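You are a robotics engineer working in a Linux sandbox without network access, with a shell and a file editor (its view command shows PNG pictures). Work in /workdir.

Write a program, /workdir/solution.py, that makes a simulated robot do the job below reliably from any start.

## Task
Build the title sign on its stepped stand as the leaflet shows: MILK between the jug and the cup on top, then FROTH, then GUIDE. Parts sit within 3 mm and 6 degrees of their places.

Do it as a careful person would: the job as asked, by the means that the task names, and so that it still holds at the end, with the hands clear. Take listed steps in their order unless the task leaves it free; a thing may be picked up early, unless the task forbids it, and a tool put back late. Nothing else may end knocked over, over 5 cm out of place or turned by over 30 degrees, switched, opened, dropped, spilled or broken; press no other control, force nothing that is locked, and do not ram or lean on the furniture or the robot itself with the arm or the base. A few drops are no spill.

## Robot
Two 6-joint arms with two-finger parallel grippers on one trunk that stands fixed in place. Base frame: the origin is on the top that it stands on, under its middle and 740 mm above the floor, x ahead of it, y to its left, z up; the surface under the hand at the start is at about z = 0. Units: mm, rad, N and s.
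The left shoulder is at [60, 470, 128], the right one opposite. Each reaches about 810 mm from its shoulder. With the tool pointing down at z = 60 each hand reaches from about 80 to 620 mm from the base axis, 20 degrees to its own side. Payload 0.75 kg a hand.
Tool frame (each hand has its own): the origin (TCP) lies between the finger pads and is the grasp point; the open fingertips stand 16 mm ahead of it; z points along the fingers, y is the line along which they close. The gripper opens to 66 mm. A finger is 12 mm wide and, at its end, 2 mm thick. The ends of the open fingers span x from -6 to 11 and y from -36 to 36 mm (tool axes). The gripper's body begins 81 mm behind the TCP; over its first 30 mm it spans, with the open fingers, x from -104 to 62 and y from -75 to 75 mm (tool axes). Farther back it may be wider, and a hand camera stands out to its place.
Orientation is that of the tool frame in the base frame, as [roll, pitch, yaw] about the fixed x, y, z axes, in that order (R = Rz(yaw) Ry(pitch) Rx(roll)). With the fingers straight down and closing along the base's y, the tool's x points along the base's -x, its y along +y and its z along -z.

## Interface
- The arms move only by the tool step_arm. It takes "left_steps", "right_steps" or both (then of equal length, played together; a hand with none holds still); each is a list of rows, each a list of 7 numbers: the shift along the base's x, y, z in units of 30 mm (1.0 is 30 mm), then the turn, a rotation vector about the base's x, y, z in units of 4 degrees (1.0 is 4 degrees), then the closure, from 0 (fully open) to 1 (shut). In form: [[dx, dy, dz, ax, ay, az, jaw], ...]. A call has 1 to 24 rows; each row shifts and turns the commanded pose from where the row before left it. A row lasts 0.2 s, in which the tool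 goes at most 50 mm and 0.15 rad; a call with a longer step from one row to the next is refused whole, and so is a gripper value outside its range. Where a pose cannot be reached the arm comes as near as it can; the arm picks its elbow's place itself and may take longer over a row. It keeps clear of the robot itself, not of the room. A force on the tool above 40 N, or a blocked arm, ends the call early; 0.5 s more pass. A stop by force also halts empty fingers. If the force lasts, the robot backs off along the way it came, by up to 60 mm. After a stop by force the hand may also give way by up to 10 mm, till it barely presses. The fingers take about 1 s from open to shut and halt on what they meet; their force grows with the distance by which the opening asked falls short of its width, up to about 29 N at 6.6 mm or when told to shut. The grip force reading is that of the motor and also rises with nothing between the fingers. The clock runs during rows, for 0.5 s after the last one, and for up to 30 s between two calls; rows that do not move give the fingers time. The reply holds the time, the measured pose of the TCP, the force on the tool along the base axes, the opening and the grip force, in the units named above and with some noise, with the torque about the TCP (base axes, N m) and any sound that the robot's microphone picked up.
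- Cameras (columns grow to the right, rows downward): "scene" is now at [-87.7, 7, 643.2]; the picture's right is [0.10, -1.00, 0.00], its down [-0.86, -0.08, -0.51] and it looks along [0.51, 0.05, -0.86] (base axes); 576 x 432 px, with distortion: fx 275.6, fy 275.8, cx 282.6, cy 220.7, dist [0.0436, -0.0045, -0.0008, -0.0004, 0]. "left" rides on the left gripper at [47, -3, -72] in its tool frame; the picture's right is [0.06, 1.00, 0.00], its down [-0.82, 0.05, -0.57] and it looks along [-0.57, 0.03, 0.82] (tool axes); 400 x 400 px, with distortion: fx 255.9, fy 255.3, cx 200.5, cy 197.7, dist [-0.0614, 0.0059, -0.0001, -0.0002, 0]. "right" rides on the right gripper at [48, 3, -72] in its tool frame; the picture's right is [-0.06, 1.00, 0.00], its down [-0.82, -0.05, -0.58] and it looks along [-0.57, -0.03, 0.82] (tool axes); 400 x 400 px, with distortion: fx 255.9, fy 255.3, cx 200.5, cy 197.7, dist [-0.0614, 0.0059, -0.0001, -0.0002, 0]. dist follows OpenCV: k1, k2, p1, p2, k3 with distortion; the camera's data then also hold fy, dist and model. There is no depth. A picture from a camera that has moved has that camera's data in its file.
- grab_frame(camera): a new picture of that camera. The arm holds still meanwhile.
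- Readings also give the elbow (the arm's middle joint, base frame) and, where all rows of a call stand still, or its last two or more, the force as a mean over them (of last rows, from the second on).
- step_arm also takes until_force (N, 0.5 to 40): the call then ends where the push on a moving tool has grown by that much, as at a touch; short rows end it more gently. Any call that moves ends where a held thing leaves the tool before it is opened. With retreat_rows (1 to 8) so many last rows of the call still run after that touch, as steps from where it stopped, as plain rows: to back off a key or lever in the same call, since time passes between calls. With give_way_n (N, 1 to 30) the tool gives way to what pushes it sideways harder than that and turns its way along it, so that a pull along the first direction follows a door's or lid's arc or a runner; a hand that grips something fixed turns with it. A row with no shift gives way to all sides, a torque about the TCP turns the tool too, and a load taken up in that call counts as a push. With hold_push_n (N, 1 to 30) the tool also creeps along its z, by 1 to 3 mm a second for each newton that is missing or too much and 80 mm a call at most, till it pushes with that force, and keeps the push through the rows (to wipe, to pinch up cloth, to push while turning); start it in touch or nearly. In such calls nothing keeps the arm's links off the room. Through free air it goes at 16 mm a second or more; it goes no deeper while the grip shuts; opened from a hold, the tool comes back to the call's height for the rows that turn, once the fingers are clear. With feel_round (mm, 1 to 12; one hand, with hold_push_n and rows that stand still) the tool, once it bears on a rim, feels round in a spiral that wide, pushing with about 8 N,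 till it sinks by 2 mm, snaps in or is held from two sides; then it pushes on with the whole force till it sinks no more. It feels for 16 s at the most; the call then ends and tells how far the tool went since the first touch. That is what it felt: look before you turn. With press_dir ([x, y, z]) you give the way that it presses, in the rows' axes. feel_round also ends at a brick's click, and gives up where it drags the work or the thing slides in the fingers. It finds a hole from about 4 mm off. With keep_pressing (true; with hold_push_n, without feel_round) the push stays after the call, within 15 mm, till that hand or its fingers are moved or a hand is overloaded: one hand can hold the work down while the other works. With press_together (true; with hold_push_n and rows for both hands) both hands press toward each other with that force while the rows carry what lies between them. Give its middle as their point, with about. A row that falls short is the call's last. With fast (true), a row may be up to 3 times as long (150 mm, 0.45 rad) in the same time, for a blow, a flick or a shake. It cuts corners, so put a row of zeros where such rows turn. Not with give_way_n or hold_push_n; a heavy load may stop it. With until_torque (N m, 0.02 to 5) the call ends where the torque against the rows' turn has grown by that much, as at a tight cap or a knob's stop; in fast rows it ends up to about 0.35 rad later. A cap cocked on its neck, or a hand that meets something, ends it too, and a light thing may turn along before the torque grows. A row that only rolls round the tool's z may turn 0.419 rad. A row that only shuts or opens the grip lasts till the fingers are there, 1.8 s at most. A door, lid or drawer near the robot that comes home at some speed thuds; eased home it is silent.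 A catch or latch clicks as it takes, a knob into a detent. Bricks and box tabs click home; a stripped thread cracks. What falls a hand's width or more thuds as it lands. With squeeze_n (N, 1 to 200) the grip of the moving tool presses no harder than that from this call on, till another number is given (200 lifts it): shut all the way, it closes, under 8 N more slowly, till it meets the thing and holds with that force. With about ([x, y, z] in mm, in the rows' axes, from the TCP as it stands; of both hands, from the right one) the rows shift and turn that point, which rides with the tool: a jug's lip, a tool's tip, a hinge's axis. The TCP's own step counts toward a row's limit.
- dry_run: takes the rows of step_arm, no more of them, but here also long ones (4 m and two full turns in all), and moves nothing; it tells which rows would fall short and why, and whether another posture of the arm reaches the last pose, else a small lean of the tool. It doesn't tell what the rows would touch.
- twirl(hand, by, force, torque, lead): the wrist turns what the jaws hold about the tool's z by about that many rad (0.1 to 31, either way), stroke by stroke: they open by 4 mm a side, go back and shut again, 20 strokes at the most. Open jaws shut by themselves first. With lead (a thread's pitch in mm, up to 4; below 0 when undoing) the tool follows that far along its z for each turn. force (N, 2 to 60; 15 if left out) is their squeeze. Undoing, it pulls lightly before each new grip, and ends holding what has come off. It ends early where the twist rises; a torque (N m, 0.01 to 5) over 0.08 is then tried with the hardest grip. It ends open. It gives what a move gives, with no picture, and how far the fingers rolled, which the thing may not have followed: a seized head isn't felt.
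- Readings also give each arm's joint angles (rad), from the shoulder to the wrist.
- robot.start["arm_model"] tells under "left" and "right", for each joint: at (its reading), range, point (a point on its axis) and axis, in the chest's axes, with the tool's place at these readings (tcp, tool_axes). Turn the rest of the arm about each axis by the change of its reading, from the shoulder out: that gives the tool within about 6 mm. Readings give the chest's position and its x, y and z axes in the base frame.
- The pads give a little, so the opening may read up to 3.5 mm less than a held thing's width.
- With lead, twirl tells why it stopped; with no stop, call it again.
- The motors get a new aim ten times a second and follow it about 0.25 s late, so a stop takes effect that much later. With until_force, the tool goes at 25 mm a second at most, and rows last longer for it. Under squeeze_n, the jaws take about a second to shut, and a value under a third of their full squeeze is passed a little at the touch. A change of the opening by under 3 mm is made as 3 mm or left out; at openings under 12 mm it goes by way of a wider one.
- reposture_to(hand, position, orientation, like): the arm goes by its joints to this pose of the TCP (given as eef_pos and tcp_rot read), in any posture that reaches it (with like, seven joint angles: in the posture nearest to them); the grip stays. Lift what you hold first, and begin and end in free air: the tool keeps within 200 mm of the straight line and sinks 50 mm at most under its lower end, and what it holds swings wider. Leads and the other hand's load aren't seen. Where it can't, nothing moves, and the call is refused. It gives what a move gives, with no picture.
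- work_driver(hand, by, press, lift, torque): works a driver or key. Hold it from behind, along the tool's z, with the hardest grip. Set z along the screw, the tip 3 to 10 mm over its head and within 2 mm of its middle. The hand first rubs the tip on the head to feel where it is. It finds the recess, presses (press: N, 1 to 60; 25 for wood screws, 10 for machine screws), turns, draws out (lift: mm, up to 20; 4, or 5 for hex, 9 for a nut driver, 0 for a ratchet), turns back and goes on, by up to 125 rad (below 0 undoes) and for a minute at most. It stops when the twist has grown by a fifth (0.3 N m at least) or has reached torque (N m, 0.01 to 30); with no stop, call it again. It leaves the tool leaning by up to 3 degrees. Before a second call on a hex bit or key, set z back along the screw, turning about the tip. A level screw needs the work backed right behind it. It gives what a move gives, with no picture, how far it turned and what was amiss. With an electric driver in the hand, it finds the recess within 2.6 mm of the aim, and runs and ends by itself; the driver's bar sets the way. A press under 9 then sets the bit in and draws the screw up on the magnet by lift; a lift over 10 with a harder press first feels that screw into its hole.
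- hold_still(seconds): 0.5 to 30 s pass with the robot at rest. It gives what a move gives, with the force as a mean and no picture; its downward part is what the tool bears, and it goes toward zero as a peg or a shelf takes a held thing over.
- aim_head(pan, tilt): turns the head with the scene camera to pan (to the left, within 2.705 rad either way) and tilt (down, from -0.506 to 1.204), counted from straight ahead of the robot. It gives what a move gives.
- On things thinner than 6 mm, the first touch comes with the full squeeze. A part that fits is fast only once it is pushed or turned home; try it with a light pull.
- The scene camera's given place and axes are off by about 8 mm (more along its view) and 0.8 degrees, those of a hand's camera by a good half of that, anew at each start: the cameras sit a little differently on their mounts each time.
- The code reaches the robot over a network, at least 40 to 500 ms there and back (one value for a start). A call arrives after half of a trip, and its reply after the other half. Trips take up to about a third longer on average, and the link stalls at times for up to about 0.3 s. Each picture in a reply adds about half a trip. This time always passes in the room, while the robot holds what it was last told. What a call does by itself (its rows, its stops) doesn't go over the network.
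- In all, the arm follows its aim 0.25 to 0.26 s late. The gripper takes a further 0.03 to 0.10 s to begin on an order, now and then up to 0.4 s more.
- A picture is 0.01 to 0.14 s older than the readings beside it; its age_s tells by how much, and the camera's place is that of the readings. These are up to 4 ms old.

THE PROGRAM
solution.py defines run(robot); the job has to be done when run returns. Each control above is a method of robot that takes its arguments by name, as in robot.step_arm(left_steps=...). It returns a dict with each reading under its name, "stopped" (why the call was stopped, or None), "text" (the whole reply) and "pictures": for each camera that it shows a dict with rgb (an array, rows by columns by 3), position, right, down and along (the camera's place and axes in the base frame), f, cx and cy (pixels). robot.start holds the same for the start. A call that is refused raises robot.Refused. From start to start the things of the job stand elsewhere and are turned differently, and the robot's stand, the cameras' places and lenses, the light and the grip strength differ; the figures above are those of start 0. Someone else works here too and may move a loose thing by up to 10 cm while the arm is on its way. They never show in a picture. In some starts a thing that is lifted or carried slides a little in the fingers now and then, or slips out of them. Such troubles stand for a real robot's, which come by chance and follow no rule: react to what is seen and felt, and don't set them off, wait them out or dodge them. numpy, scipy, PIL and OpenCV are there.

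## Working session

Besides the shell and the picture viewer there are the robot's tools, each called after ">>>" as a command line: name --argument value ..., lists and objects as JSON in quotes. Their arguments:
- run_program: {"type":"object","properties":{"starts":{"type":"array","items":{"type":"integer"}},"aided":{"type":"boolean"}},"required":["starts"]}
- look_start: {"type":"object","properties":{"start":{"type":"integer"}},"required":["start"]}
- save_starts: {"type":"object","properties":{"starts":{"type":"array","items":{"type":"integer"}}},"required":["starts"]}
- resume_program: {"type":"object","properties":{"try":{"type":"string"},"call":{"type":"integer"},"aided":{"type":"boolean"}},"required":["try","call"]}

Start 0 reads:
time: 0.0
left_eef_pos: [286.3, 305.3, 344.9]
left_tcp_rot: [3.136, -0.01, 3.141]
left_wrist_force: [0.6, -0.2, 0.1]
left_torque: [-0.01, 0.04, -0.03]
left_grip_width: 66.0
left_finger_force: 0.1
left_joint angles: [0.628, -0.183, 0.0, 1.377, 0.003, 1.962, 0.628]
left_elbow: [62.8, 468.1, 434.0]
right_eef_pos: [395.6, -469.8, 203.4]
right_tcp_rot: [-3.14, -0.014, -3.141]
right_wrist_force: [0.4, 1.1, -0.4]
right_torque: [0.05, 0.07, 0.0]
right_grip_width: 66.0
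right_finger_force: 0.0
right_joint angles: [0.002, -0.066, 0.0, 1.731, -0.002, 1.491, 0.0]
right_elbow: [100.1, -470.1, 431.0]
chest position: [-0.0, 0.0, 128.1]
chest axes: [[1.0, 0.0, 0.0], [0.0, 1.0, 0.0], [0.0, 0.0, 1.0]]
head pan, tilt: [0.096, 1.037]
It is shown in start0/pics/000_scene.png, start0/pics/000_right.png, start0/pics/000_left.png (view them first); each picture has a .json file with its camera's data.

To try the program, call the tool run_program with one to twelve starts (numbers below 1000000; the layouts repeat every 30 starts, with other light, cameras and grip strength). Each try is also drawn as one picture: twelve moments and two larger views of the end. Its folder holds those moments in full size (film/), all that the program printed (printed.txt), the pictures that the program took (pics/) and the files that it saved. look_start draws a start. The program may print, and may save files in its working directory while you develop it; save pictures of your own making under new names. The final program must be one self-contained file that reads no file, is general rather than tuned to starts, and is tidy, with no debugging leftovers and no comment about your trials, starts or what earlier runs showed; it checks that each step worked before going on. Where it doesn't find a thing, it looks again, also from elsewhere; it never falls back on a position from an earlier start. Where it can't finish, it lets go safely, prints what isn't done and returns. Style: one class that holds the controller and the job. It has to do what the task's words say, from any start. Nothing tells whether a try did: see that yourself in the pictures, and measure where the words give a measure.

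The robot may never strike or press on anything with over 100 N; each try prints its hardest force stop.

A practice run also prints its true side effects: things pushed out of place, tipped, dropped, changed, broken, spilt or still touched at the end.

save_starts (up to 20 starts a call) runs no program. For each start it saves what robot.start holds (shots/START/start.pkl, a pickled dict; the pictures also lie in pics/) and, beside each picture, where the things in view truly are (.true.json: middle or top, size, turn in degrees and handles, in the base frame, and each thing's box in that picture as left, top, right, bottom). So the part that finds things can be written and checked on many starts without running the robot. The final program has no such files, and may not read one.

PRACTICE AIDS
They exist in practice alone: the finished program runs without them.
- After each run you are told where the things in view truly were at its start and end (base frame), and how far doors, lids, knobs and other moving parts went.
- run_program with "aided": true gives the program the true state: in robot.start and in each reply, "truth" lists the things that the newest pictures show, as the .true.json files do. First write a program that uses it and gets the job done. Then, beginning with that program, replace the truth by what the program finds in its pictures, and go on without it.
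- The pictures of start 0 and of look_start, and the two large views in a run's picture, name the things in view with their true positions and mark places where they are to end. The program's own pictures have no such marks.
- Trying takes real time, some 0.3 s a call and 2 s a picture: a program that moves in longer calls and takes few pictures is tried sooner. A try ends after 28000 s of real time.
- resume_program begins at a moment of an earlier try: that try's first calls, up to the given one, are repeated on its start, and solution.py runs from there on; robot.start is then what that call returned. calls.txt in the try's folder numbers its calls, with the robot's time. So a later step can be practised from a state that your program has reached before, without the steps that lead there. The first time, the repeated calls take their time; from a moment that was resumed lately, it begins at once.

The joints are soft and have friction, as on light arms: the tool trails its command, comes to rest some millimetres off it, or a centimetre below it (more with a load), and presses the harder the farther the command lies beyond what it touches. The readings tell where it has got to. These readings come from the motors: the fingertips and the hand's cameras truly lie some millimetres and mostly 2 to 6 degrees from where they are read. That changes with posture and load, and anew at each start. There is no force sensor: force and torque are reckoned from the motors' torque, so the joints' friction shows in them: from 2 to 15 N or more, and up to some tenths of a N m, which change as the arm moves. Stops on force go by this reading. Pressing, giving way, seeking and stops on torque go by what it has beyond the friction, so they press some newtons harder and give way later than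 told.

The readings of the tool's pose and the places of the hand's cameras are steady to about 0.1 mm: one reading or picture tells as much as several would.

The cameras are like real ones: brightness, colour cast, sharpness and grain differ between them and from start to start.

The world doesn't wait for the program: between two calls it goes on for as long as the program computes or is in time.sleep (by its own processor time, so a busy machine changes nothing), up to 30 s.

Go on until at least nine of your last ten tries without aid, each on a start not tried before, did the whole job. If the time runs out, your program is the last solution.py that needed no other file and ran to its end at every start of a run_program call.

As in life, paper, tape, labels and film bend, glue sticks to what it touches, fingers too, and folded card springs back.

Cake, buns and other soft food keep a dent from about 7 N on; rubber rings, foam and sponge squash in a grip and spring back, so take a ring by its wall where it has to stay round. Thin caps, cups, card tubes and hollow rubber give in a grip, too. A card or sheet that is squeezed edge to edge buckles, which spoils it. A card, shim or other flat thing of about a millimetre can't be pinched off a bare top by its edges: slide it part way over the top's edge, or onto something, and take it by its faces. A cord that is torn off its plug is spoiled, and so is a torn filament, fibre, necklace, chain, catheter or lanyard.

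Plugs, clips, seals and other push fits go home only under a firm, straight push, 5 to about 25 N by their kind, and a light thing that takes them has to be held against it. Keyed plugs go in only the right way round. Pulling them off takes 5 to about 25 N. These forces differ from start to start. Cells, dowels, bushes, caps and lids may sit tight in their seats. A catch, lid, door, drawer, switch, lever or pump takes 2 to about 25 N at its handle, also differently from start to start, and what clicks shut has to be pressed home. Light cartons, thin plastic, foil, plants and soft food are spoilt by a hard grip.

```bash
cd /workdir; ls -laR . | head -50; for f in start0/pics/*.json; do echo $f; cat $f; echo; done; nproc; free -g; python3 -c "import cv2, scipy, numpy; print(cv2.__version__, scipy.__version__, numpy.__version__)"; pip list 2>/dev/null
```

```text
.:
total 16
drwxr-xr-x  4 agent agent 4096 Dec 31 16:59 .
drwxr-xr-x 22 root  root  4096 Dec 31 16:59 ..
drwxr-xr-x  2 agent agent 4096 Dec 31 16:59 pics
drwxr-xr-x  3 agent agent 4096 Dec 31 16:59 start0

./pics:
total 8
drwxr-xr-x 2 agent agent 4096 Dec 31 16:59 .
drwxr-xr-x 4 agent agent 4096 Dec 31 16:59 ..

./start0:
total 12
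drwxr-xr-x 3 agent agent 4096 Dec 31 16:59 .
drwxr-xr-x 4 agent agent 4096 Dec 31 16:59 ..
drwxr-xr-x 2 agent agent 4096 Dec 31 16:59 pics

./start0/pics:
total 836
drwxr-xr-x 2 agent agent   4096 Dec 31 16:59 .
drwxr-xr-x 3 agent agent   4096 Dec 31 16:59 ..
-rw-r--r-- 1 agent agent    275 Jan  1  1970 000_left.json
-rw-r--r-- 1 agent agent 198409 Jan  1  1970 000_left.png
-rw-r--r-- 1 agent agent    277 Jan  1  1970 000_right.json
-rw-r--r-- 1 agent agent 224272 Jan  1  1970 000_right.png
-rw-r--r-- 1 agent agent    272 Jan  1  1970 000_scene.json
-rw-r--r-- 1 agent agent 406133 Jan  1  1970 000_scene.png
start0/pics/000_left.json
{"position": [239.6, 302.6, 417.4], "right": [-0.0598, 0.9982, 0.0054], "down": [0.8231, 0.0463, 0.5661], "along": [0.5648, 0.0383, -0.8243], "f": 255.9, "cx": 200.5, "cy": 197.7, "fy": 255.3, "dist": [-0.0614, 0.0059, -0.0001, -0.0002, 0], "model": "radial", "age_s": 0.045}
start0/pics/000_right.json
{"position": [350.1, -468.1, 274.5], "right": [0.0592, 0.9982, -0.0039], "down": [0.8242, -0.0467, 0.5643], "along": [0.563, -0.0367, -0.8256], "f": 255.9, "cx": 200.5, "cy": 197.7, "fy": 255.3, "dist": [-0.0614, 0.0059, -0.0001, -0.0002, 0], "model": "radial", "age_s": 0.051}
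start0/pics/000_scene.json
{"position": [-87.7, 7.0, 643.2], "right": [0.0965, -0.9953, 0.0], "down": [-0.8571, -0.0831, -0.5083], "along": [0.506, 0.0491, -0.8612], "f": 275.6, "cx": 282.6, "cy": 220.7, "fy": 275.8, "dist": [0.0436, -0.0045, -0.0008, -0.0004, 0], "model": "radial", "age_s": 0.024}
2
               total        used        free      shared  buff/cache   available
Mem:               3           0           3           0           0           3
Swap:              0           0           0
4.12.0 1.16.1 2.3.5
```

View /workdir/start0/pics/000_scene.png

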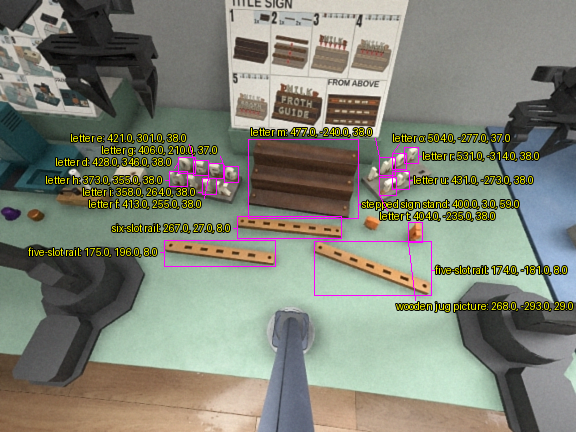

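View /workdir/start0/pics/000_right.png

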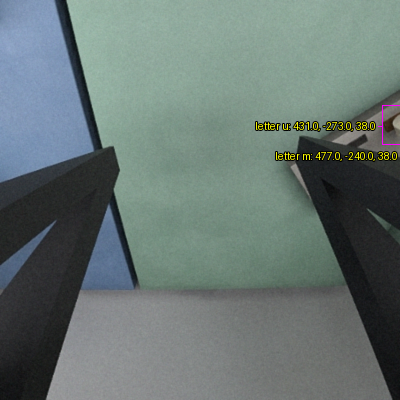

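View /workdir/start0/pics/000_left.png

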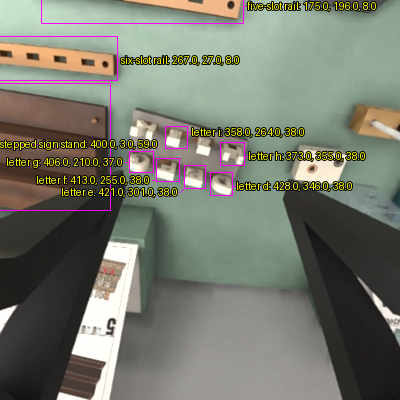

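>>> save_starts --starts '[0,1,2,3,4,5,6,7,8,9,10,11,12,13,14,15,16,17,18,19]'

```text
shots/0: start.pkl, pics/000_scene.true.json, pics/000_right.true.json, pics/000_left.true.json
shots/1: start.pkl, pics/000_scene.true.json, pics/000_right.true.json, pics/000_left.true.json
shots/2: start.pkl, pics/000_scene.true.json, pics/000_right.true.json, pics/000_left.true.json
shots/3: start.pkl, pics/000_scene.true.json, pics/000_right.true.json, pics/000_left.true.json
shots/4: start.pkl, pics/000_scene.true.json, pics/000_right.true.json, pics/000_left.true.json
shots/5: start.pkl, pics/000_scene.true.json, pics/000_right.true.json, pics/000_left.true.json
shots/6: start.pkl, pics/000_scene.true.json, pics/000_right.true.json, pics/000_left.true.json
shots/7: start.pkl, pics/000_scene.true.json, pics/000_right.true.json, pics/000_left.true.json
shots/8: start.pkl, pics/000_scene.true.json, pics/000_right.true.json, pics/000_left.true.json
shots/9: start.pkl, pics/000_scene.true.json, pics/000_right.true.json, pics/000_left.true.json
shots/10: start.pkl, pics/000_scene.true.json, pics/000_right.true.json, pics/000_left.true.json
shots/11: start.pkl, pics/000_scene.true.json, pics/000_right.true.json, pics/000_left.true.json
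shots/12: start.pkl, pics/000_scene.true.json, pics/000_right.true.json, pics/000_left.true.json
shots/13: start.pkl, pics/000_scene.true.json, pics/000_right.true.json, pics/000_left.true.json
shots/14: start.pkl, pics/000_scene.true.json, pics/000_right.true.json, pics/000_left.true.json
shots/15: start.pkl, pics/000_scene.true.json, pics/000_right.true.json, pics/000_left.true.json
shots/16: start.pkl, pics/000_scene.true.json, pics/000_right.true.json, pics/000_left.true.json
shots/17: start.pkl, pics/000_scene.true.json, pics/000_right.true.json, pics/000_left.true.json
shots/18: start.pkl, pics/000_scene.true.json, pics/000_right.true.json, pics/000_left.true.json
shots/19: start.pkl, pics/000_scene.true.json, pics/000_right.true.json, pics/000_left.true.json
```

>>> look_start --start 1

```text
time: 0.0
left_eef_pos: [284.7, 209.8, 281.2]
left_tcp_rot: [3.131, -0.009, 3.14]
left_wrist_force: [0.3, 0.0, -0.2]
left_torque: [0.03, 0.01, 0.01]
left_grip_width: 66.0
left_finger_force: 0.1
left_joint angles: [0.859, -0.028, 0.0, 1.428, 0.0, 1.756, 0.855]
left_elbow: [93.0, 430.9, 429.9]
right_eef_pos: [388.5, -625.6, 238.0]
right_tcp_rot: [3.131, -0.026, 3.138]
right_wrist_force: [-0.3, 0.1, 0.6]
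right_torque: [0.02, -0.02, -0.01]
right_grip_width: 66.0
right_finger_force: 0.0
right_joint angles: [-0.442, 0.033, 0.0, 1.499, -0.002, 1.639, -0.438]
right_elbow: [122.9, -500.1, 426.1]
chest position: [-0.1, -0.1, 128.0]
chest axes: [[1.0, 0.0004, 0.0], [-0.0004, 1.0, 0.0], [0.0, 0.0, 1.0]]
head pan, tilt: [-0.045, 1.141]
pictures: runs/002_start1/pics/000_scene.png, runs/002_start1/pics/000_right.png, runs/002_start1/pics/000_left.png
```

```bash
cd /workdir; ls shots/0/pics; cat shots/0/pics/000_scene.true.json; python3 -c "
import pickle
d=pickle.load(open('shots/0/start.pkl','rb'))
for k,v in d.items():
    if k!='pictures': print(k,':',v)
for k,v in d['pictures'].items(): print(k,{a:(b if a!='rgb' else b.shape) for a,b in v.items()})
"
```

```text
000_left.json
000_left.png
000_left.true.json
000_right.json
000_right.png
000_right.true.json
000_scene.json
000_scene.png
000_scene.true.json
{"time_s": 0.0, "things": [{"name": "stepped sign stand", "centre": [400.0, 3.0, 59.0], "size": [284.0, 156.0, 118.0], "yaw": -94.0, "tilt": 0, "foot_top_z": [0.0, 118.0], "box": [248, 139, 358, 218]}, {"name": "five-slot rail", "centre": [175.0, 196.0, 8.0], "size": [280.0, 28.0, 16.0], "yaw": -92.0, "tilt": 0, "foot_top_z": [0.0, 16.0], "box": [164, 240, 275, 266]}, {"name": "letter g", "centre": [406.0, 210.0, 37.0], "size": [34.0, 12.0, 57.0], "yaw": -99.0, "tilt": 0, "foot_top_z": [9.0, 66.0], "box": [224, 166, 238, 182]}, {"name": "letter u", "centre": [431.0, -273.0, 38.0], "size": [34.0, 12.0, 57.0], "yaw": -54.0, "tilt": 0, "foot_top_z": [9.0, 66.0], "box": [392, 171, 409, 189]}, {"name": "letter i", "centre": [358.0, 264.0, 38.0], "size": [34.0, 12.0, 57.0], "yaw": -99.0, "tilt": 0, "foot_top_z": [9.0, 66.0], "box": [202, 178, 216, 194]}, {"name": "letter d", "centre":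 [428.0, 346.0, 38.0], "size": [34.0, 12.0, 57.0], "yaw": -99.0, "tilt": 0, "foot_top_z": [9.0, 66.0], "box": [178, 157, 195, 173]}, {"name": "letter e", "centre": [421.0, 301.0, 38.0], "size": [34.0, 12.0, 57.0], "yaw": -99.0, "tilt": 0, "foot_top_z": [9.0, 66.0], "box": [193, 160, 208, 175]}, {"name": "five-slot rail", "centre": [174.0, -181.0, 8.0], "size": [280.0, 28.0, 16.0], "yaw": 73.0, "tilt": 0, "foot_top_z": [0.0, 16.0], "box": [314, 241, 431, 295]}, {"name": "letter f", "centre": [413.0, 255.0, 38.0], "size": [34.0, 12.0, 57.0], "yaw": -99.0, "tilt": 0, "foot_top_z": [9.0, 66.0], "box": [208, 163, 223, 178]}, {"name": "letter r", "centre": [531.0, -314.0, 38.0], "size": [34.0, 12.0, 57.0], "yaw": -54.0, "tilt": 0, "foot_top_z": [9.0, 66.0], "box": [404, 147, 418, 163]}, {"name": "letter o", "centre": [504.0, -277.0, 37.0], "size": [34.0, 12.0, 57.0], "yaw": -54.0, "tilt": 0, "foot_top_z": [9.0, 66.0], "box": [392, 153, 406, 169]}, {"name": "letter t", "centre": [404.0, -235.0, 38.0], "size": [34.0, 12.0, 57.0], "yaw": -54.0, "tilt": 0, "foot_top_z": [9.0, 66.0], "box": [379, 177, 396, 195]}, {"name": "letter h", "centre": [373.0, 355.0, 38.0], "size": [34.0, 12.0, 57.0], "yaw": -99.0, "tilt": 0, "foot_top_z": [9.0, 66.0], "box": [169, 171, 187, 186]}, {"name": "six-slot rail", "centre": [267.0, 27.0, 8.0], "size": [280.0, 28.0, 16.0], "yaw": -91.0, "tilt": 0, "foot_top_z": [0.0, 16.0], "box": [237, 216, 341, 238]}, {"name": "wooden jug picture", "centre": [268.0, -293.0, 29.0], "size": [34.0, 12.0, 57.0], "yaw": -178.0, "tilt": 0, "foot_top_z": [0.0, 57.0], "box": [408, 222, 422, 242]}, {"name": "letter m", "centre": [477.0, -240.0, 38.0], "size": [34.0, 12.0, 57.0], "yaw": -54.0, "tilt": 0, "foot_top_z": [9.0, 66.0], "box": [379, 157, 395, 175]}]}stopped : None
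text : time: 0.0
left_eef_pos: [286.3, 305.3, 344.9]
left_tcp_rot: [3.136, -0.01, 3.141]
left_wrist_force: [0.6, -0.2, 0.1]
left_torque: [-0.01, 0.04, -0.03]
left_grip_width: 66.0
left_finger_force: 0.1
left_joint angles: [0.628, -0.183, 0.0, 1.377, 0.003, 1.962, 0.628]
left_elbow: [62.8, 468.1, 434.0]
right_eef_pos: [395.6, -469.8, 203.4]
right_tcp_rot: [-3.14, -0.014, -3.141]
right_wrist_force: [0.4, 1.1, -0.4]
right_torque: [0.05, 0.07, 0.0]
right_grip_width: 66.0
right_finger_force: 0.0
right_joint angles: [0.002, -0.066, 0.0, 1.731, -0.002, 1.491, 0.0]
right_elbow: [100.1, -470.1, 431.0]
chest position: [-0.0, 0.0, 128.1]
chest axes: [[1.0, 0.0, 0.0], [0.0, 1.0, 0.0], [0.0, 0.0, 1.0]]
head pan, tilt: [0.096, 1.037]
time : 0.0
left_eef_pos : [286.3, 305.3, 344.9]
left_tcp_rot : [3.136, -0.01, 3.141]
left_wrist_force : [0.6, -0.2, 0.1]
left_torque : [-0.01, 0.04, -0.03]
left_grip_width : 66.0
left_finger_force : 0.1
left_joint angles : [0.628, -0.183, 0.0, 1.377, 0.003, 1.962, 0.628]
left_elbow : [62.8, 468.1, 434.0]
right_eef_pos : [395.6, -469.8, 203.4]
right_tcp_rot : [-3.14, -0.014, -3.141]
right_wrist_force : [0.4, 1.1, -0.4]
right_torque : [0.05, 0.07, 0.0]
right_grip_width : 66.0
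right_finger_force : 0.0
right_joint angles : [0.002, -0.066, 0.0, 1.731, -0.002, 1.491, 0.0]
right_elbow : [100.1, -470.1, 431.0]
chest position : [-0.0, 0.0, 128.1]
chest axes : [[1.0, 0.0, 0.0], [0.0, 1.0, 0.0], [0.0, 0.0, 1.0]]
head pan, tilt : [0.096, 1.037]
arm_model : {'left': {'at': [0.62814, -0.18396, 0.0, 1.37672, 0.00262, 1.96175, 0.62832], 'range': [[-3.05433, 3.05433], [-1.81514, 1.22173], [0.0, 0.0], [0.03491, 3.10669], [-3.05433, 3.05433], [-1.8326, 2.19911], [-3.05433, 3.05433]], 'point': [[60.0, 470.0, -48.0], [60.0, 470.0, 0.0], [60.0, 470.0, 0.0], [63.0, 467.8, 305.9], [213.4, 358.6, 379.7], [288.6, 304.0, 416.6], [287.3, 304.6, 311.9]], 'axis': [[0.0, 0.0, -1.0], [0.5876, 0.8092, 0.0], [0.0, 0.0, 0.0], [0.5876, 0.8092, 0.0], [-0.752, 0.5461, -0.3691], [0.5884, 0.8086, -0.0025], [0.0119, -0.0056, 0.9999]], 'slides': [False, False, False, False, False, False, False], 'tcp': [286.3, 305.1, 216.9], 'tool_axes': [[-0.9999, -0.0001, 0.0112], [-0.0001, 1.0, 0.0056], [-0.0112, 0.0056, -0.9999]]}, 'right': {'at': [0.00175, -0.06562, 0.0, 1.73084, -0.00227, 1.49086, 0.00052], 'range': [[-3.05433, 3.05433], [-1.81514, 1.22173], [0.0, 0.0], [0.03491, 3.10669], [-3.05433, 3.05433], [-1.8326, 2.19911], [-3.05433, 3.05433]], 'point': [[60.0, -470.0, -48.0], [60.0, -470.0, 0.0], [60.0, -470.0, 0.0], [99.7, -469.9, 303.3], [298.9, -469.6, 284.5], [398.4, -469.4, 275.0], [396.9, -469.7, 170.3]], 'axis': [[0.0, 0.0, 1.0], [-0.0017, 1.0, 0.0], [0.0, 0.0, 0.0], [-0.0017, 1.0, 0.0], [0.9956, 0.0017, -0.0942], [-0.0019, 1.0, -0.0023], [-0.0144, -0.0023, -0.9999]], 'slides': [False, False, False, False, False, False, False], 'tcp': [395.6, -469.9, 75.3], 'tool_axes': [[-0.9999, -0.0007, 0.0136], [-0.0007, 1.0, -0.0023], [-0.0136, -0.0023, -0.9999]]}}
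scene {'position': array([-87.7,   7. , 643.2]), 'right': array([ 0.0965, -0.9953,  0.    ]), 'down': array([-0.8571, -0.0831, -0.5083]), 'along': array([ 0.506 ,  0.0491, -0.8612]), 'f': 275.6, 'cx': 282.6, 'cy': 220.7, 'fy': 275.8, 'dist': array([ 0.0436, -0.0045, -0.0008, -0.0004,  0.    ]), 'model': 'radial', 'age_s': 0.024, 'rgb': (432, 576, 3)}
right {'position': array([ 350.1, -468.1,  274.5]), 'right': array([ 0.0592,  0.9982, -0.0039]), 'down': array([ 0.8242, -0.0467,  0.5643]), 'along': array([ 0.563 , -0.0367, -0.8256]), 'f': 255.9, 'cx': 200.5, 'cy': 197.7, 'fy': 255.3, 'dist': array([-0.0614,  0.0059, -0.0001, -0.0002,  0.    ]), 'model': 'radial', 'age_s': 0.051, 'rgb': (400, 400, 3)}
left {'position': array([239.6, 302.6, 417.4]), 'right': array([-0.0598,  0.9982,  0.0054]), 'down': array([0.8231, 0.0463, 0.5661]), 'along': array([ 0.5648,  0.0383, -0.8243]), 'f': 255.9, 'cx': 200.5, 'cy': 197.7, 'fy': 255.3, 'dist': array([-0.0614,  0.0059, -0.0001, -0.0002,  0.    ]), 'model': 'radial', 'age_s': 0.045, 'rgb': (400, 400, 3)}
```

```bash
cd /workdir; mkdir -p tmp; python3 -c "
import pickle,cv2
d=pickle.load(open('shots/0/start.pkl','rb'))
im=d['pictures']['scene']['rgb'][:,:,::-1]
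cv2.imwrite('tmp/a.png',cv2.resize(im[0:310,140:460],None,fx=4,fy=4,interpolation=cv2.INTER_CUBIC))
im=d['pictures']['left']['rgb'][:,:,::-1]
cv2.imwrite('tmp/b.png',cv2.resize(im,None,fx=3,fy=3,interpolation=cv2.INTER_CUBIC))
"
```

```text
(no output)
```

View /workdir/tmp/a.png

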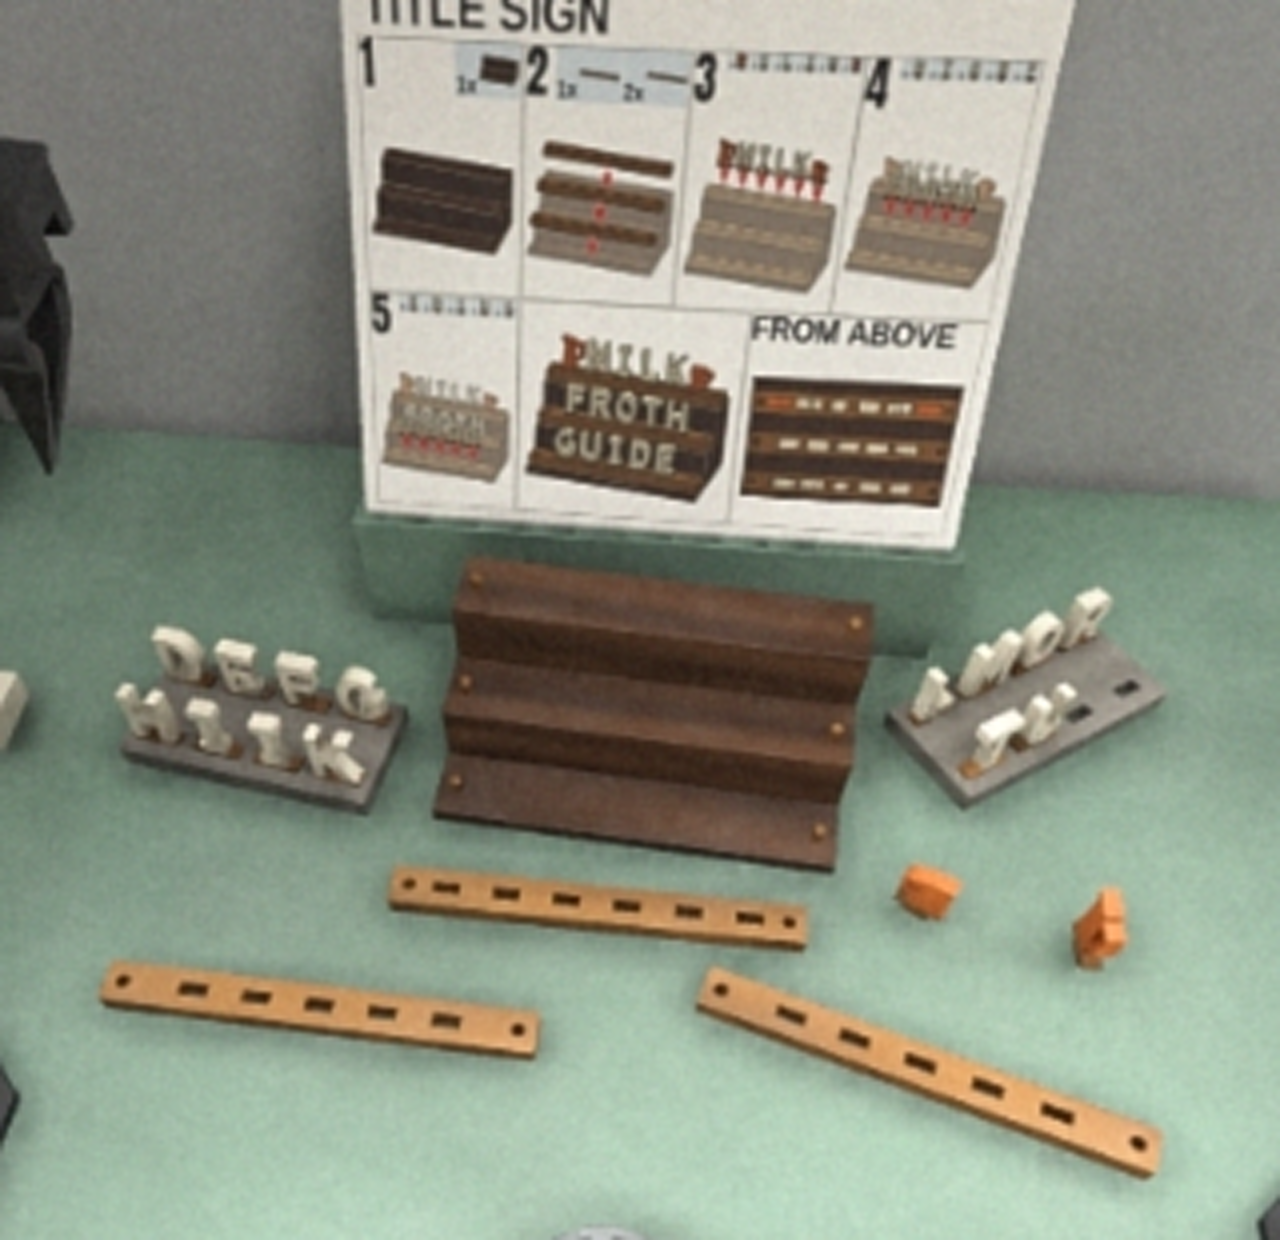

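View /workdir/tmp/b.png

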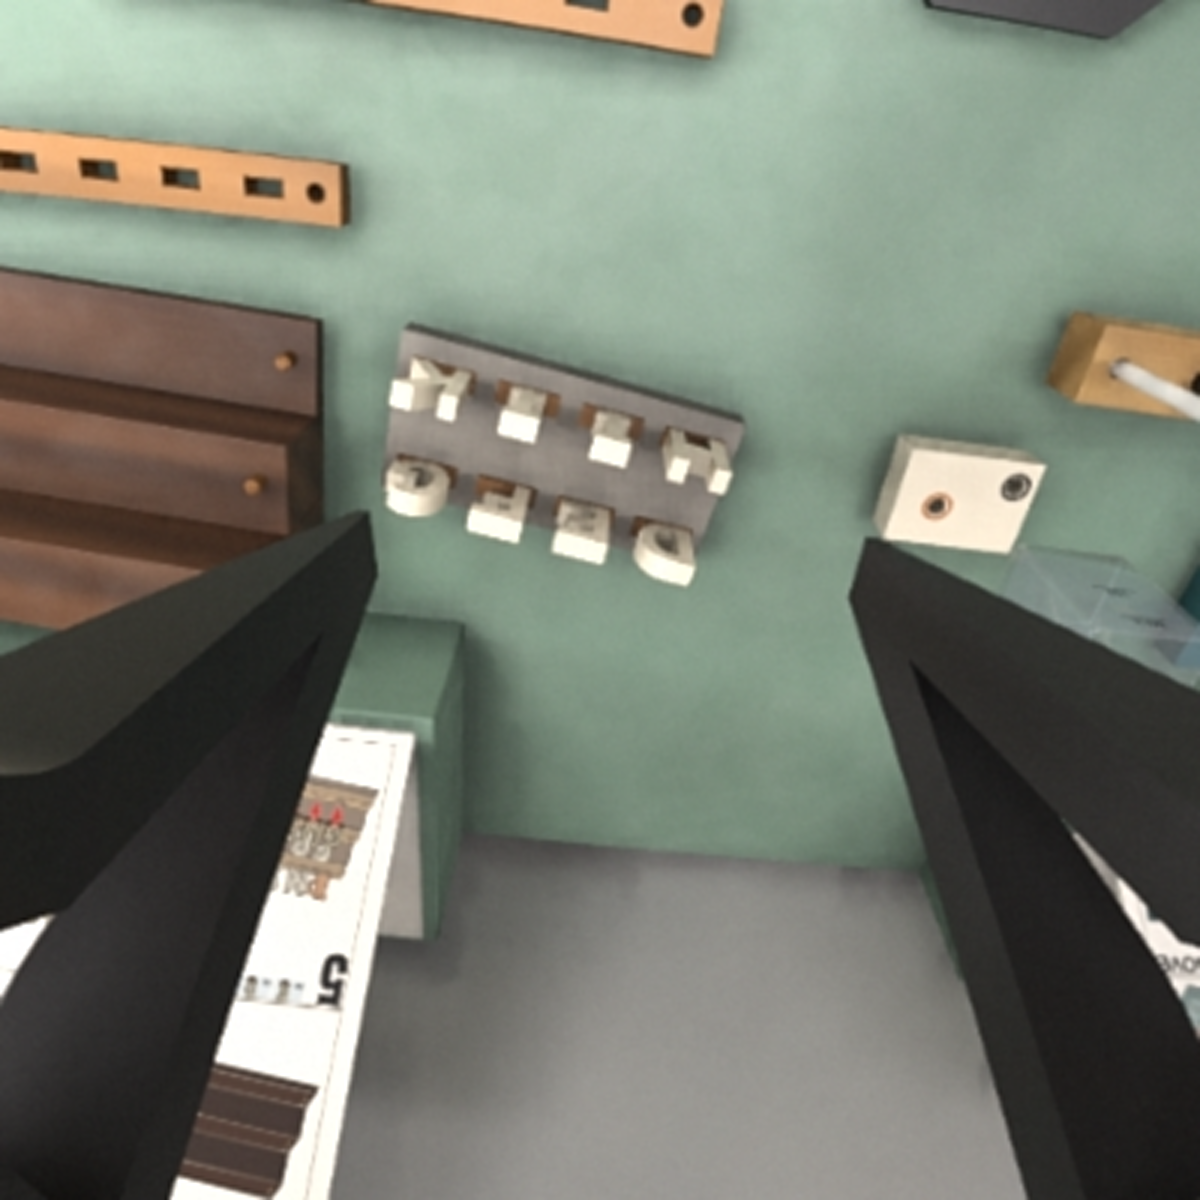

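>>> save_starts --starts '[20,21,22,23,24,25,26,27,28,29,30,31,32,33,34,35,36,37,38,39]'

```text
shots/20: start.pkl, pics/000_scene.true.json, pics/000_right.true.json, pics/000_left.true.json
shots/21: start.pkl, pics/000_scene.true.json, pics/000_right.true.json, pics/000_left.true.json
shots/22: start.pkl, pics/000_scene.true.json, pics/000_right.true.json, pics/000_left.true.json
shots/23: start.pkl, pics/000_scene.true.json, pics/000_right.true.json, pics/000_left.true.json
shots/24: start.pkl, pics/000_scene.true.json, pics/000_right.true.json, pics/000_left.true.json
shots/25: start.pkl, pics/000_scene.true.json, pics/000_right.true.json, pics/000_left.true.json
shots/26: start.pkl, pics/000_scene.true.json, pics/000_right.true.json, pics/000_left.true.json
shots/27: start.pkl, pics/000_scene.true.json, pics/000_right.true.json, pics/000_left.true.json
shots/28: start.pkl, pics/000_scene.true.json, pics/000_right.true.json, pics/000_left.true.json
shots/29: start.pkl, pics/000_scene.true.json, pics/000_right.true.json, pics/000_left.true.json
shots/30: start.pkl, pics/000_scene.true.json, pics/000_right.true.json, pics/000_left.true.json
shots/31: start.pkl, pics/000_scene.true.json, pics/000_right.true.json, pics/000_left.true.json
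shots/32: start.pkl, pics/000_scene.true.json, pics/000_right.true.json, pics/000_left.true.json
shots/33: start.pkl, pics/000_scene.true.json, pics/000_right.true.json, pics/000_left.true.json
shots/34: start.pkl, pics/000_scene.true.json, pics/000_right.true.json, pics/000_left.true.json
shots/35: start.pkl, pics/000_scene.true.json, pics/000_right.true.json, pics/000_left.true.json
shots/36: start.pkl, pics/000_scene.true.json, pics/000_right.true.json, pics/000_left.true.json
shots/37: start.pkl, pics/000_scene.true.json, pics/000_right.true.json, pics/000_left.true.json
shots/38: start.pkl, pics/000_scene.true.json, pics/000_right.true.json, pics/000_left.true.json
shots/39: start.pkl, pics/000_scene.true.json, pics/000_right.true.json, pics/000_left.true.json
```

```bash
cd /workdir; python3 -c "
import pickle,cv2,numpy as np
for g in range(4):
    ims=[]
    for s in range(g*6,g*6+6):
        try: d=pickle.load(open(f'shots/{s}/start.pkl','rb'))
        except Exception: continue
        im=d['pictures']['scene']['rgb'][:,:,::-1].copy()
        cv2.putText(im,str(s),(5,425),0,0.8,(0,0,255),2)
        ims.append(im)
    while len(ims)<6: ims.append(ims[0]*0)
    cv2.imwrite(f'tmp/g{g}.png',np.vstack([np.hstack(ims[:3]),np.hstack(ims[3:])]))
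"
```

```text
(no output)
```

View /workdir/tmp/g0.png

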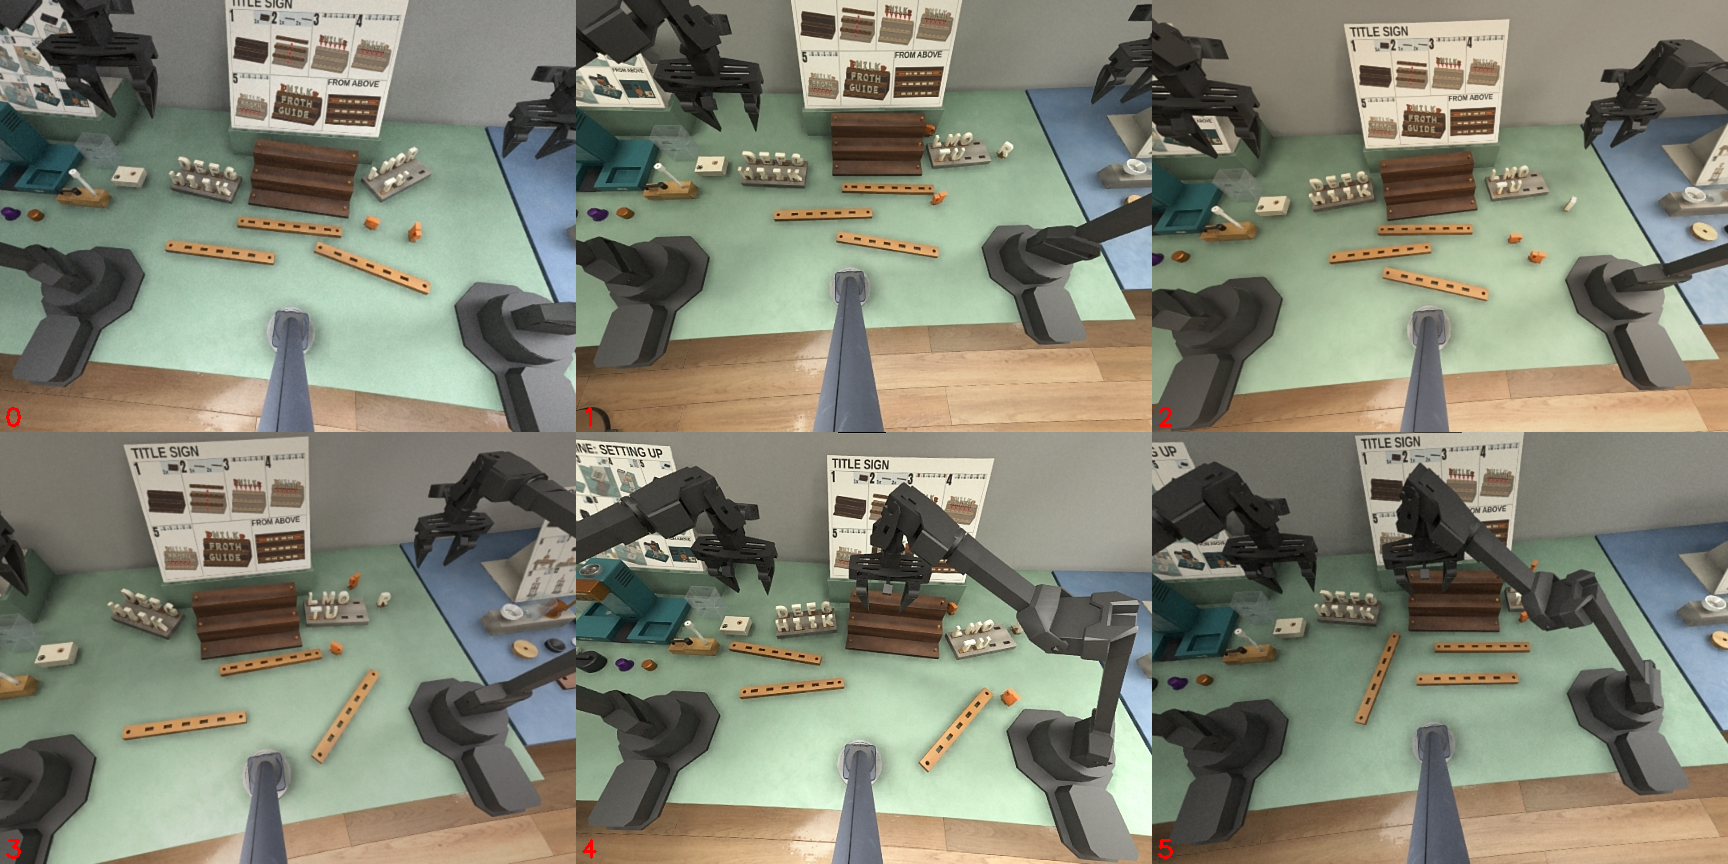

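View /workdir/tmp/g1.png

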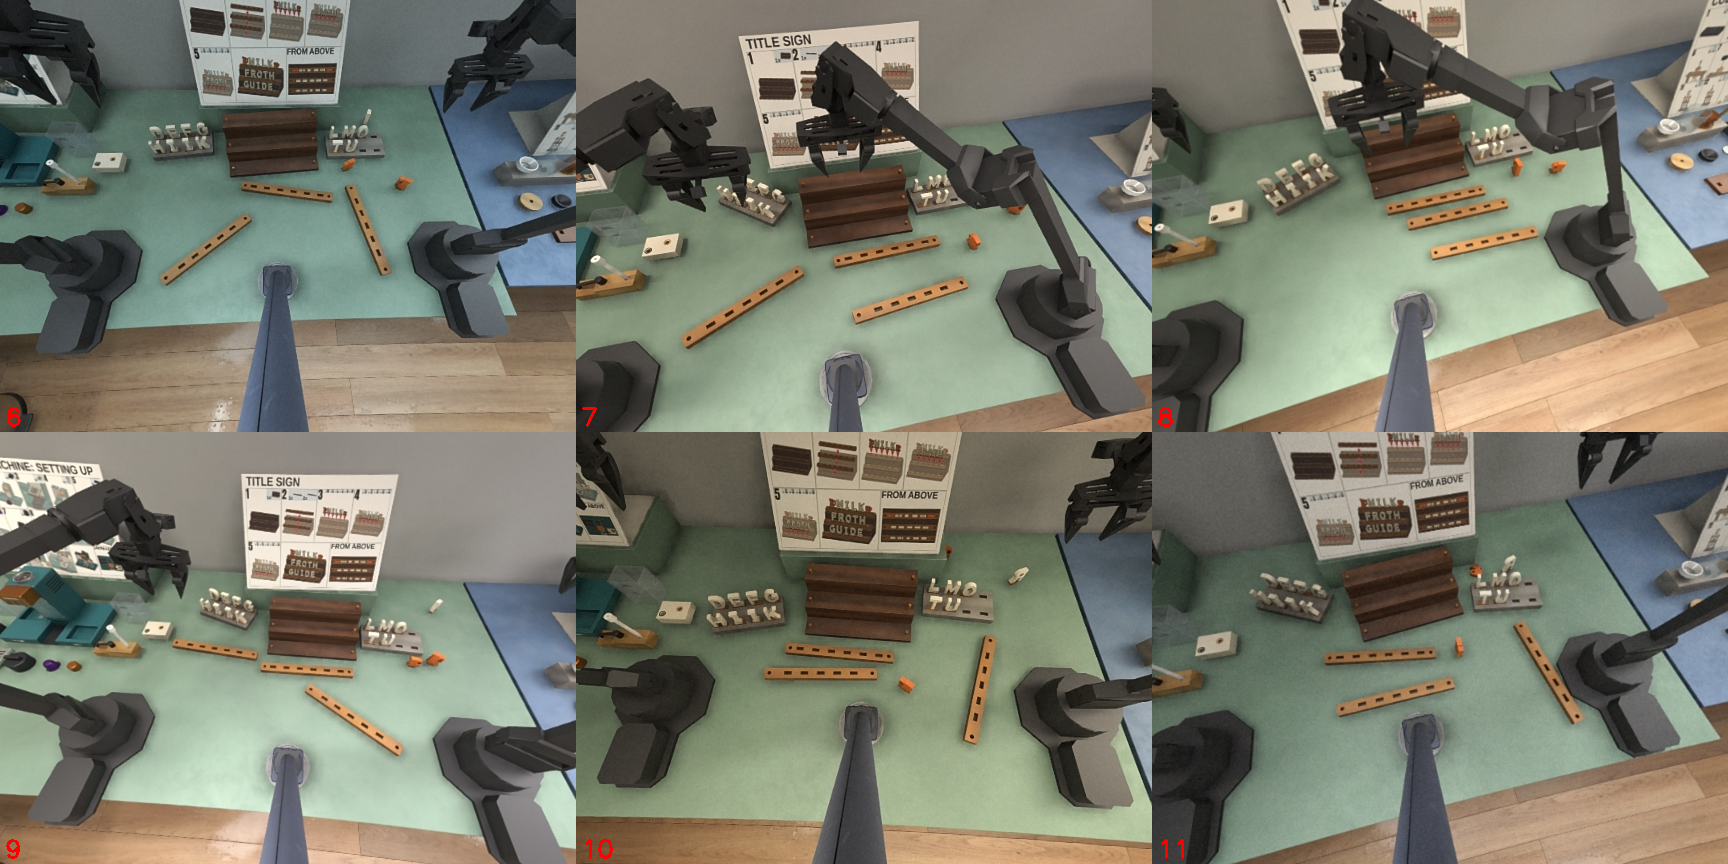

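```bash
cd /workdir; python3 -c "
import pickle,cv2,numpy as np
for g in range(7):
    ims=[]
    for s in range(g*6,g*6+6):
        try: d=pickle.load(open(f'shots/{s}/start.pkl','rb'))
        except Exception: continue
        im=d['pictures']['scene']['rgb'][:,:,::-1].copy()
        cv2.putText(im,str(s),(5,425),0,0.8,(0,0,255),2)
        ims.append(im)
    while len(ims)<6: ims.append(ims[0]*0)
    cv2.imwrite(f'tmp/g{g}.png',np.vstack([np.hstack(ims[:3]),np.hstack(ims[3:])]))
import json
names=set()
for s in range(40):
    T={}
    for c in ['scene','left','right']:
        for t in json.load(open(f'shots/{s}/pics/000_{c}.true.json'))['things']:
            T[(t['name'],tuple(t['centre']))]=t; names.add((t['name'],tuple(t['size'])))
    out=[]
    for key,ab in [('stepped','S'),('six','6'),('five','5'),('letter r','R'),('wooden jug','J'),('wooden cup','C'),('letter d','D'),('letter m','M')]:
        for k,t in T.items():
            if k[0].startswith(key): out.append('%s(%d,%d,%d|%d)'%(ab,*t['centre'],t['yaw']))
    print(s,' '.join(out))
print(names)
"
```

```text
0 S(400,3,59|-94) 6(267,27,8|-91) 5(175,196,8|-92) 5(174,-181,8|73) R(531,-314,38|-54) J(268,-293,29|-178) D(428,346,38|-99) M(477,-240,38|-54)
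1 S(427,-98,59|-92) 6(296,-124,8|-93) 5(215,70,8|-90) 5(117,-104,8|-101) R(412,-508,29|-136) J(244,-264,29|104) D(394,287,38|-94) M(448,-341,38|-86)
2 S(405,-23,59|-86) 6(275,-3,8|87) 5(208,124,8|-87) 5(111,-20,8|74) R(325,-448,29|-33) J(159,-298,29|67) D(440,327,38|-81) M(448,-286,38|-86)
3 S(399,0,59|-90) 6(281,-48,8|-87) 5(141,174,8|-91) 5(113,-215,8|133) R(436,-419,29|-93) J(526,-350,29|114) D(548,339,38|-120) M(456,-246,38|-96)
4 S(393,-87,59|-94) 6(186,193,8|-81) 5(296,268,8|-97) 5(105,-247,8|136) R(422,-475,29|19) J(182,-384,29|25) D(429,266,38|-79) M(396,-326,38|-74)
5 S(408,-101,59|-97) 6(263,-167,8|-95) 5(204,136,8|160) 5(166,-107,8|-94) J(546,-393,29|-38) C(350,-316,23|-67) D(478,297,38|-100)
6 S(422,6,59|-86) 6(274,-35,8|-100) 5(104,188,8|129) 5(152,-260,8|-168) R(546,-320,29|-18) J(279,-383,29|51) D(477,369,38|-84) M(470,-242,38|-90)
7 S(397,-92,59|-90) 6(269,-150,8|-87) 5(196,199,8|-65) 5(135,-175,8|97) J(328,-527,29|-131) D(560,227,38|-126) M(446,-329,38|-88)
8 S(418,-103,59|-89) 6(286,-129,8|-92) 5(128,-213,8|-92) 5(227,-174,8|-91) J(315,-377,29|-7) D(431,301,38|-68) M(443,-342,38|-90)
9 S(403,-55,59|-91) 6(275,-40,8|-90) 5(329,257,8|-96) 5(139,-161,8|57) R(554,-483,29|-49) J(329,-422,29|-112) D(541,299,38|-109) M(439,-290,38|-94)
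10 S(308,14,59|-93) 6(184,63,8|-94) 5(125,105,8|92) 5(108,-288,8|162) R(426,-425,29|111) J(96,-103,29|53) D(304,390,38|-79) M(373,-235,38|-96)
11 S(362,-30,59|-84) 6(219,63,8|-99) 5(105,40,8|-89) 5(94,-334,8|9) R(415,-342,29|107) J(186,-134,29|-179) D(492,321,38|-117) M(360,-290,38|-99)
12 S(408,-96,59|-82) 6(245,-102,8|-83) 5(164,165,8|-31) 5(151,-110,8|-100) R(511,-363,29|-26) J(500,-294,29|-36) D(443,298,38|-99) M(358,-350,38|-89)
13 S(419,-91,59|-86) 6(283,-62,8|-82) 5(129,50,8|-83) 5(242,-463,8|-92) R(443,-434,38|-90) J(531,-329,29|-112) D(570,257,38|-129) M(443,-342,38|-90)
14 S(306,-6,59|-87) 6(168,149,8|-85) 5(82,205,8|-77) 5(69,-214,8|88) R(362,-413,29|-144) J(490,-286,29|-86) D(351,391,38|-86) M(320,-240,38|-86)
15 S(351,-78,59|-91) 6(213,-55,8|-82) 5(119,200,8|32) 5(59,-191,8|50) R(512,-416,29|-118) J(495,-476,29|-40) D(454,300,38|-78) M(415,-312,38|-84)
16 S(388,-93,59|-90) 6(235,-83,8|-82) 5(131,148,8|16) 5(96,-195,8|108) R(442,-427,38|-93) J(239,-254,29|18) D(506,242,38|-112) M(446,-335,38|-93)
17 S(348,-33,59|-95) 6(215,-43,8|-89) 5(151,245,8|145) 5(60,-221,8|-80) R(413,-524,29|-54) J(204,-288,29|89) D(401,341,38|-85) M(439,-326,38|-86)
18 S(392,-92,59|-94) 6(265,-45,8|-86) 5(172,64,8|-105) 5(162,-273,8|98) R(505,-465,38|-79) J(373,-461,29|-58) D(347,293,38|-71) M(488,-374,38|-79)
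19 S(430,-92,59|-88) 6(283,-131,8|-95) 5(144,-116,8|80) 5(216,-237,8|-91) R(387,-481,29|168) J(314,-328,29|-5) D(442,258,38|-90) M(450,-335,38|-97)
20 S(344,-121,59|-86) 6(194,-129,8|-83) 5(139,211,8|-68) 5(211,-445,8|91) R(356,-589,29|-35) J(48,-195,29|-176) D(389,206,38|-102) M(397,-377,38|-83)
21 S(372,-133,59|-93) 6(248,-117,8|-89) 5(149,38,8|-85) 5(30,-206,8|-87) J(481,-415,29|127) D(321,219,38|-79) M(316,-398,38|-56)
22 S(349,-93,59|-86) 6(221,-121,8|-93) 5(153,161,8|165) 5(155,-244,8|-87) R(399,-479,38|-82) J(502,-417,29|89) D(455,270,38|-111) M(387,-388,38|-82)
23 S(396,-79,59|-84) 6(275,-90,8|-90) 5(116,-158,8|70) 5(217,-228,8|-93) R(426,-483,6|133) J(627,-408,29|92) D(428,245,38|-119) M(492,-326,38|-98)
24 S(257,57,59|-94) 6(-28,231,8|94) 5(111,123,8|85) 5(34,-203,8|63) R(292,-356,6|3) J(375,-283,29|-7) D(291,437,38|-63) M(282,-184,38|-92)
25 S(407,-77,59|-81) 6(263,-111,8|-89) 5(131,141,8|-82) 5(159,-174,8|108) R(523,-494,29|29) J(248,-315,29|-105) D(438,280,38|-57) M(430,-322,38|-80)
26 S(407,-41,59|-92) 6(267,20,8|-91) 5(123,57,8|92) 5(111,-270,8|-33) D(397,320,38|-60) M(435,-283,38|-91)
27 S(392,-32,59|-88) 6(275,-36,8|-91) 5(223,251,8|-36) 5(213,-226,8|-95) R(460,-422,38|-74) J(42,-137,29|-57) D(473,345,38|-72) M(435,-334,38|-74)
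28 S(416,5,59|-92) 6(280,-4,8|-88) 5(145,175,8|-94) 5(200,-182,8|-102) R(457,-435,29|-107) J(308,-315,29|78) D(389,394,38|-56) M(464,-257,38|-93)
29 S(377,14,59|-116) 6(93,-151,8|-96) 5(147,185,8|-107) 5(189,-134,8|-85) R(479,-331,38|-83) J(532,-436,29|6) D(316,380,38|-63) M(468,-240,38|-83)
30 S(400,3,59|-94) 6(267,27,8|-91) 5(175,196,8|-92) 5(174,-181,8|73) R(531,-314,38|-54) J(268,-293,29|-178) D(428,346,38|-99) M(477,-240,38|-54)
31 S(426,-98,59|-92) 6(296,-124,8|-93) 5(215,70,8|-90) 5(117,-104,8|-101) R(411,-508,29|-136) J(244,-264,29|104) D(394,287,38|-94) M(448,-341,38|-86)
32 S(405,-23,59|-86) 6(275,-3,8|87) 5(208,124,8|-87) 5(111,-20,8|74) R(325,-448,29|-33) J(159,-298,29|67) D(440,327,38|-81) M(448,-286,38|-86)
33 S(399,0,59|-90) 6(281,-48,8|-87) 5(141,174,8|-91) 5(113,-215,8|133) R(436,-419,29|-93) J(526,-350,29|114) D(548,339,38|-120) M(456,-246,38|-96)
34 S(393,-87,59|-94) 6(186,193,8|-81) 5(296,268,8|-97) 5(105,-247,8|136) J(182,-384,29|25) D(429,266,38|-79) M(395,-326,38|-74)
35 S(408,-101,59|-97) 6(263,-167,8|-95) 5(204,136,8|160) 5(166,-107,8|-94) J(546,-393,29|-38) D(478,297,38|-100) M(459,-355,38|-94)
36 S(422,6,59|-86) 6(274,-35,8|-100) 5(104,188,8|129) 5(152,-260,8|-168) R(546,-320,29|-18) J(279,-383,29|51) D(477,369,38|-84) M(470,-242,38|-90)
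37 S(397,-92,59|-90) 6(269,-150,8|-87) 5(196,199,8|-65) 5(135,-175,8|97) R(450,-421,38|-88) J(328,-527,29|-131) D(560,227,38|-126) M(446,-329,38|-88)
38 S(417,-103,59|-89) 6(286,-129,8|-92) 5(127,-213,8|-92) 5(227,-174,8|-91) J(315,-378,29|-7) D(431,301,38|-68) M(443,-342,38|-90)
39 S(403,-55,59|-91) 6(275,-40,8|-90) 5(329,257,8|-96) 5(139,-161,8|57) J(329,-422,29|-112) D(541,299,38|-109) M(439,-290,38|-94)
{('letter h', (34.0, 12.0, 57.0)), ('letter d', (34.0, 12.0, 57.0)), ('letter g', (34.0, 12.0, 57.0)), ('letter i', (34.0, 12.0, 57.0)), ('letter m', (34.0, 12.0, 57.0)), ('letter o', (34.0, 12.0, 57.0)), ('letter l', (34.0, 12.0, 57.0)), ('five-slot rail', (280.0, 28.0, 16.0)), ('letter u', (34.0, 12.0, 57.0)), ('letter t', (34.0, 12.0, 57.0)), ('six-slot rail', (280.0, 28.0, 16.0)), ('letter r', (34.0, 12.0, 57.0)), ('wooden cup picture', (34.0, 12.0, 45.0)), ('stepped sign stand', (284.0, 156.0, 118.0)), ('letter f', (34.0, 12.0, 57.0)), ('letter e', (34.0, 12.0, 57.0)), ('letter k', (34.0, 12.0, 57.0)), ('wooden jug picture', (34.0, 12.0, 57.0))}
```

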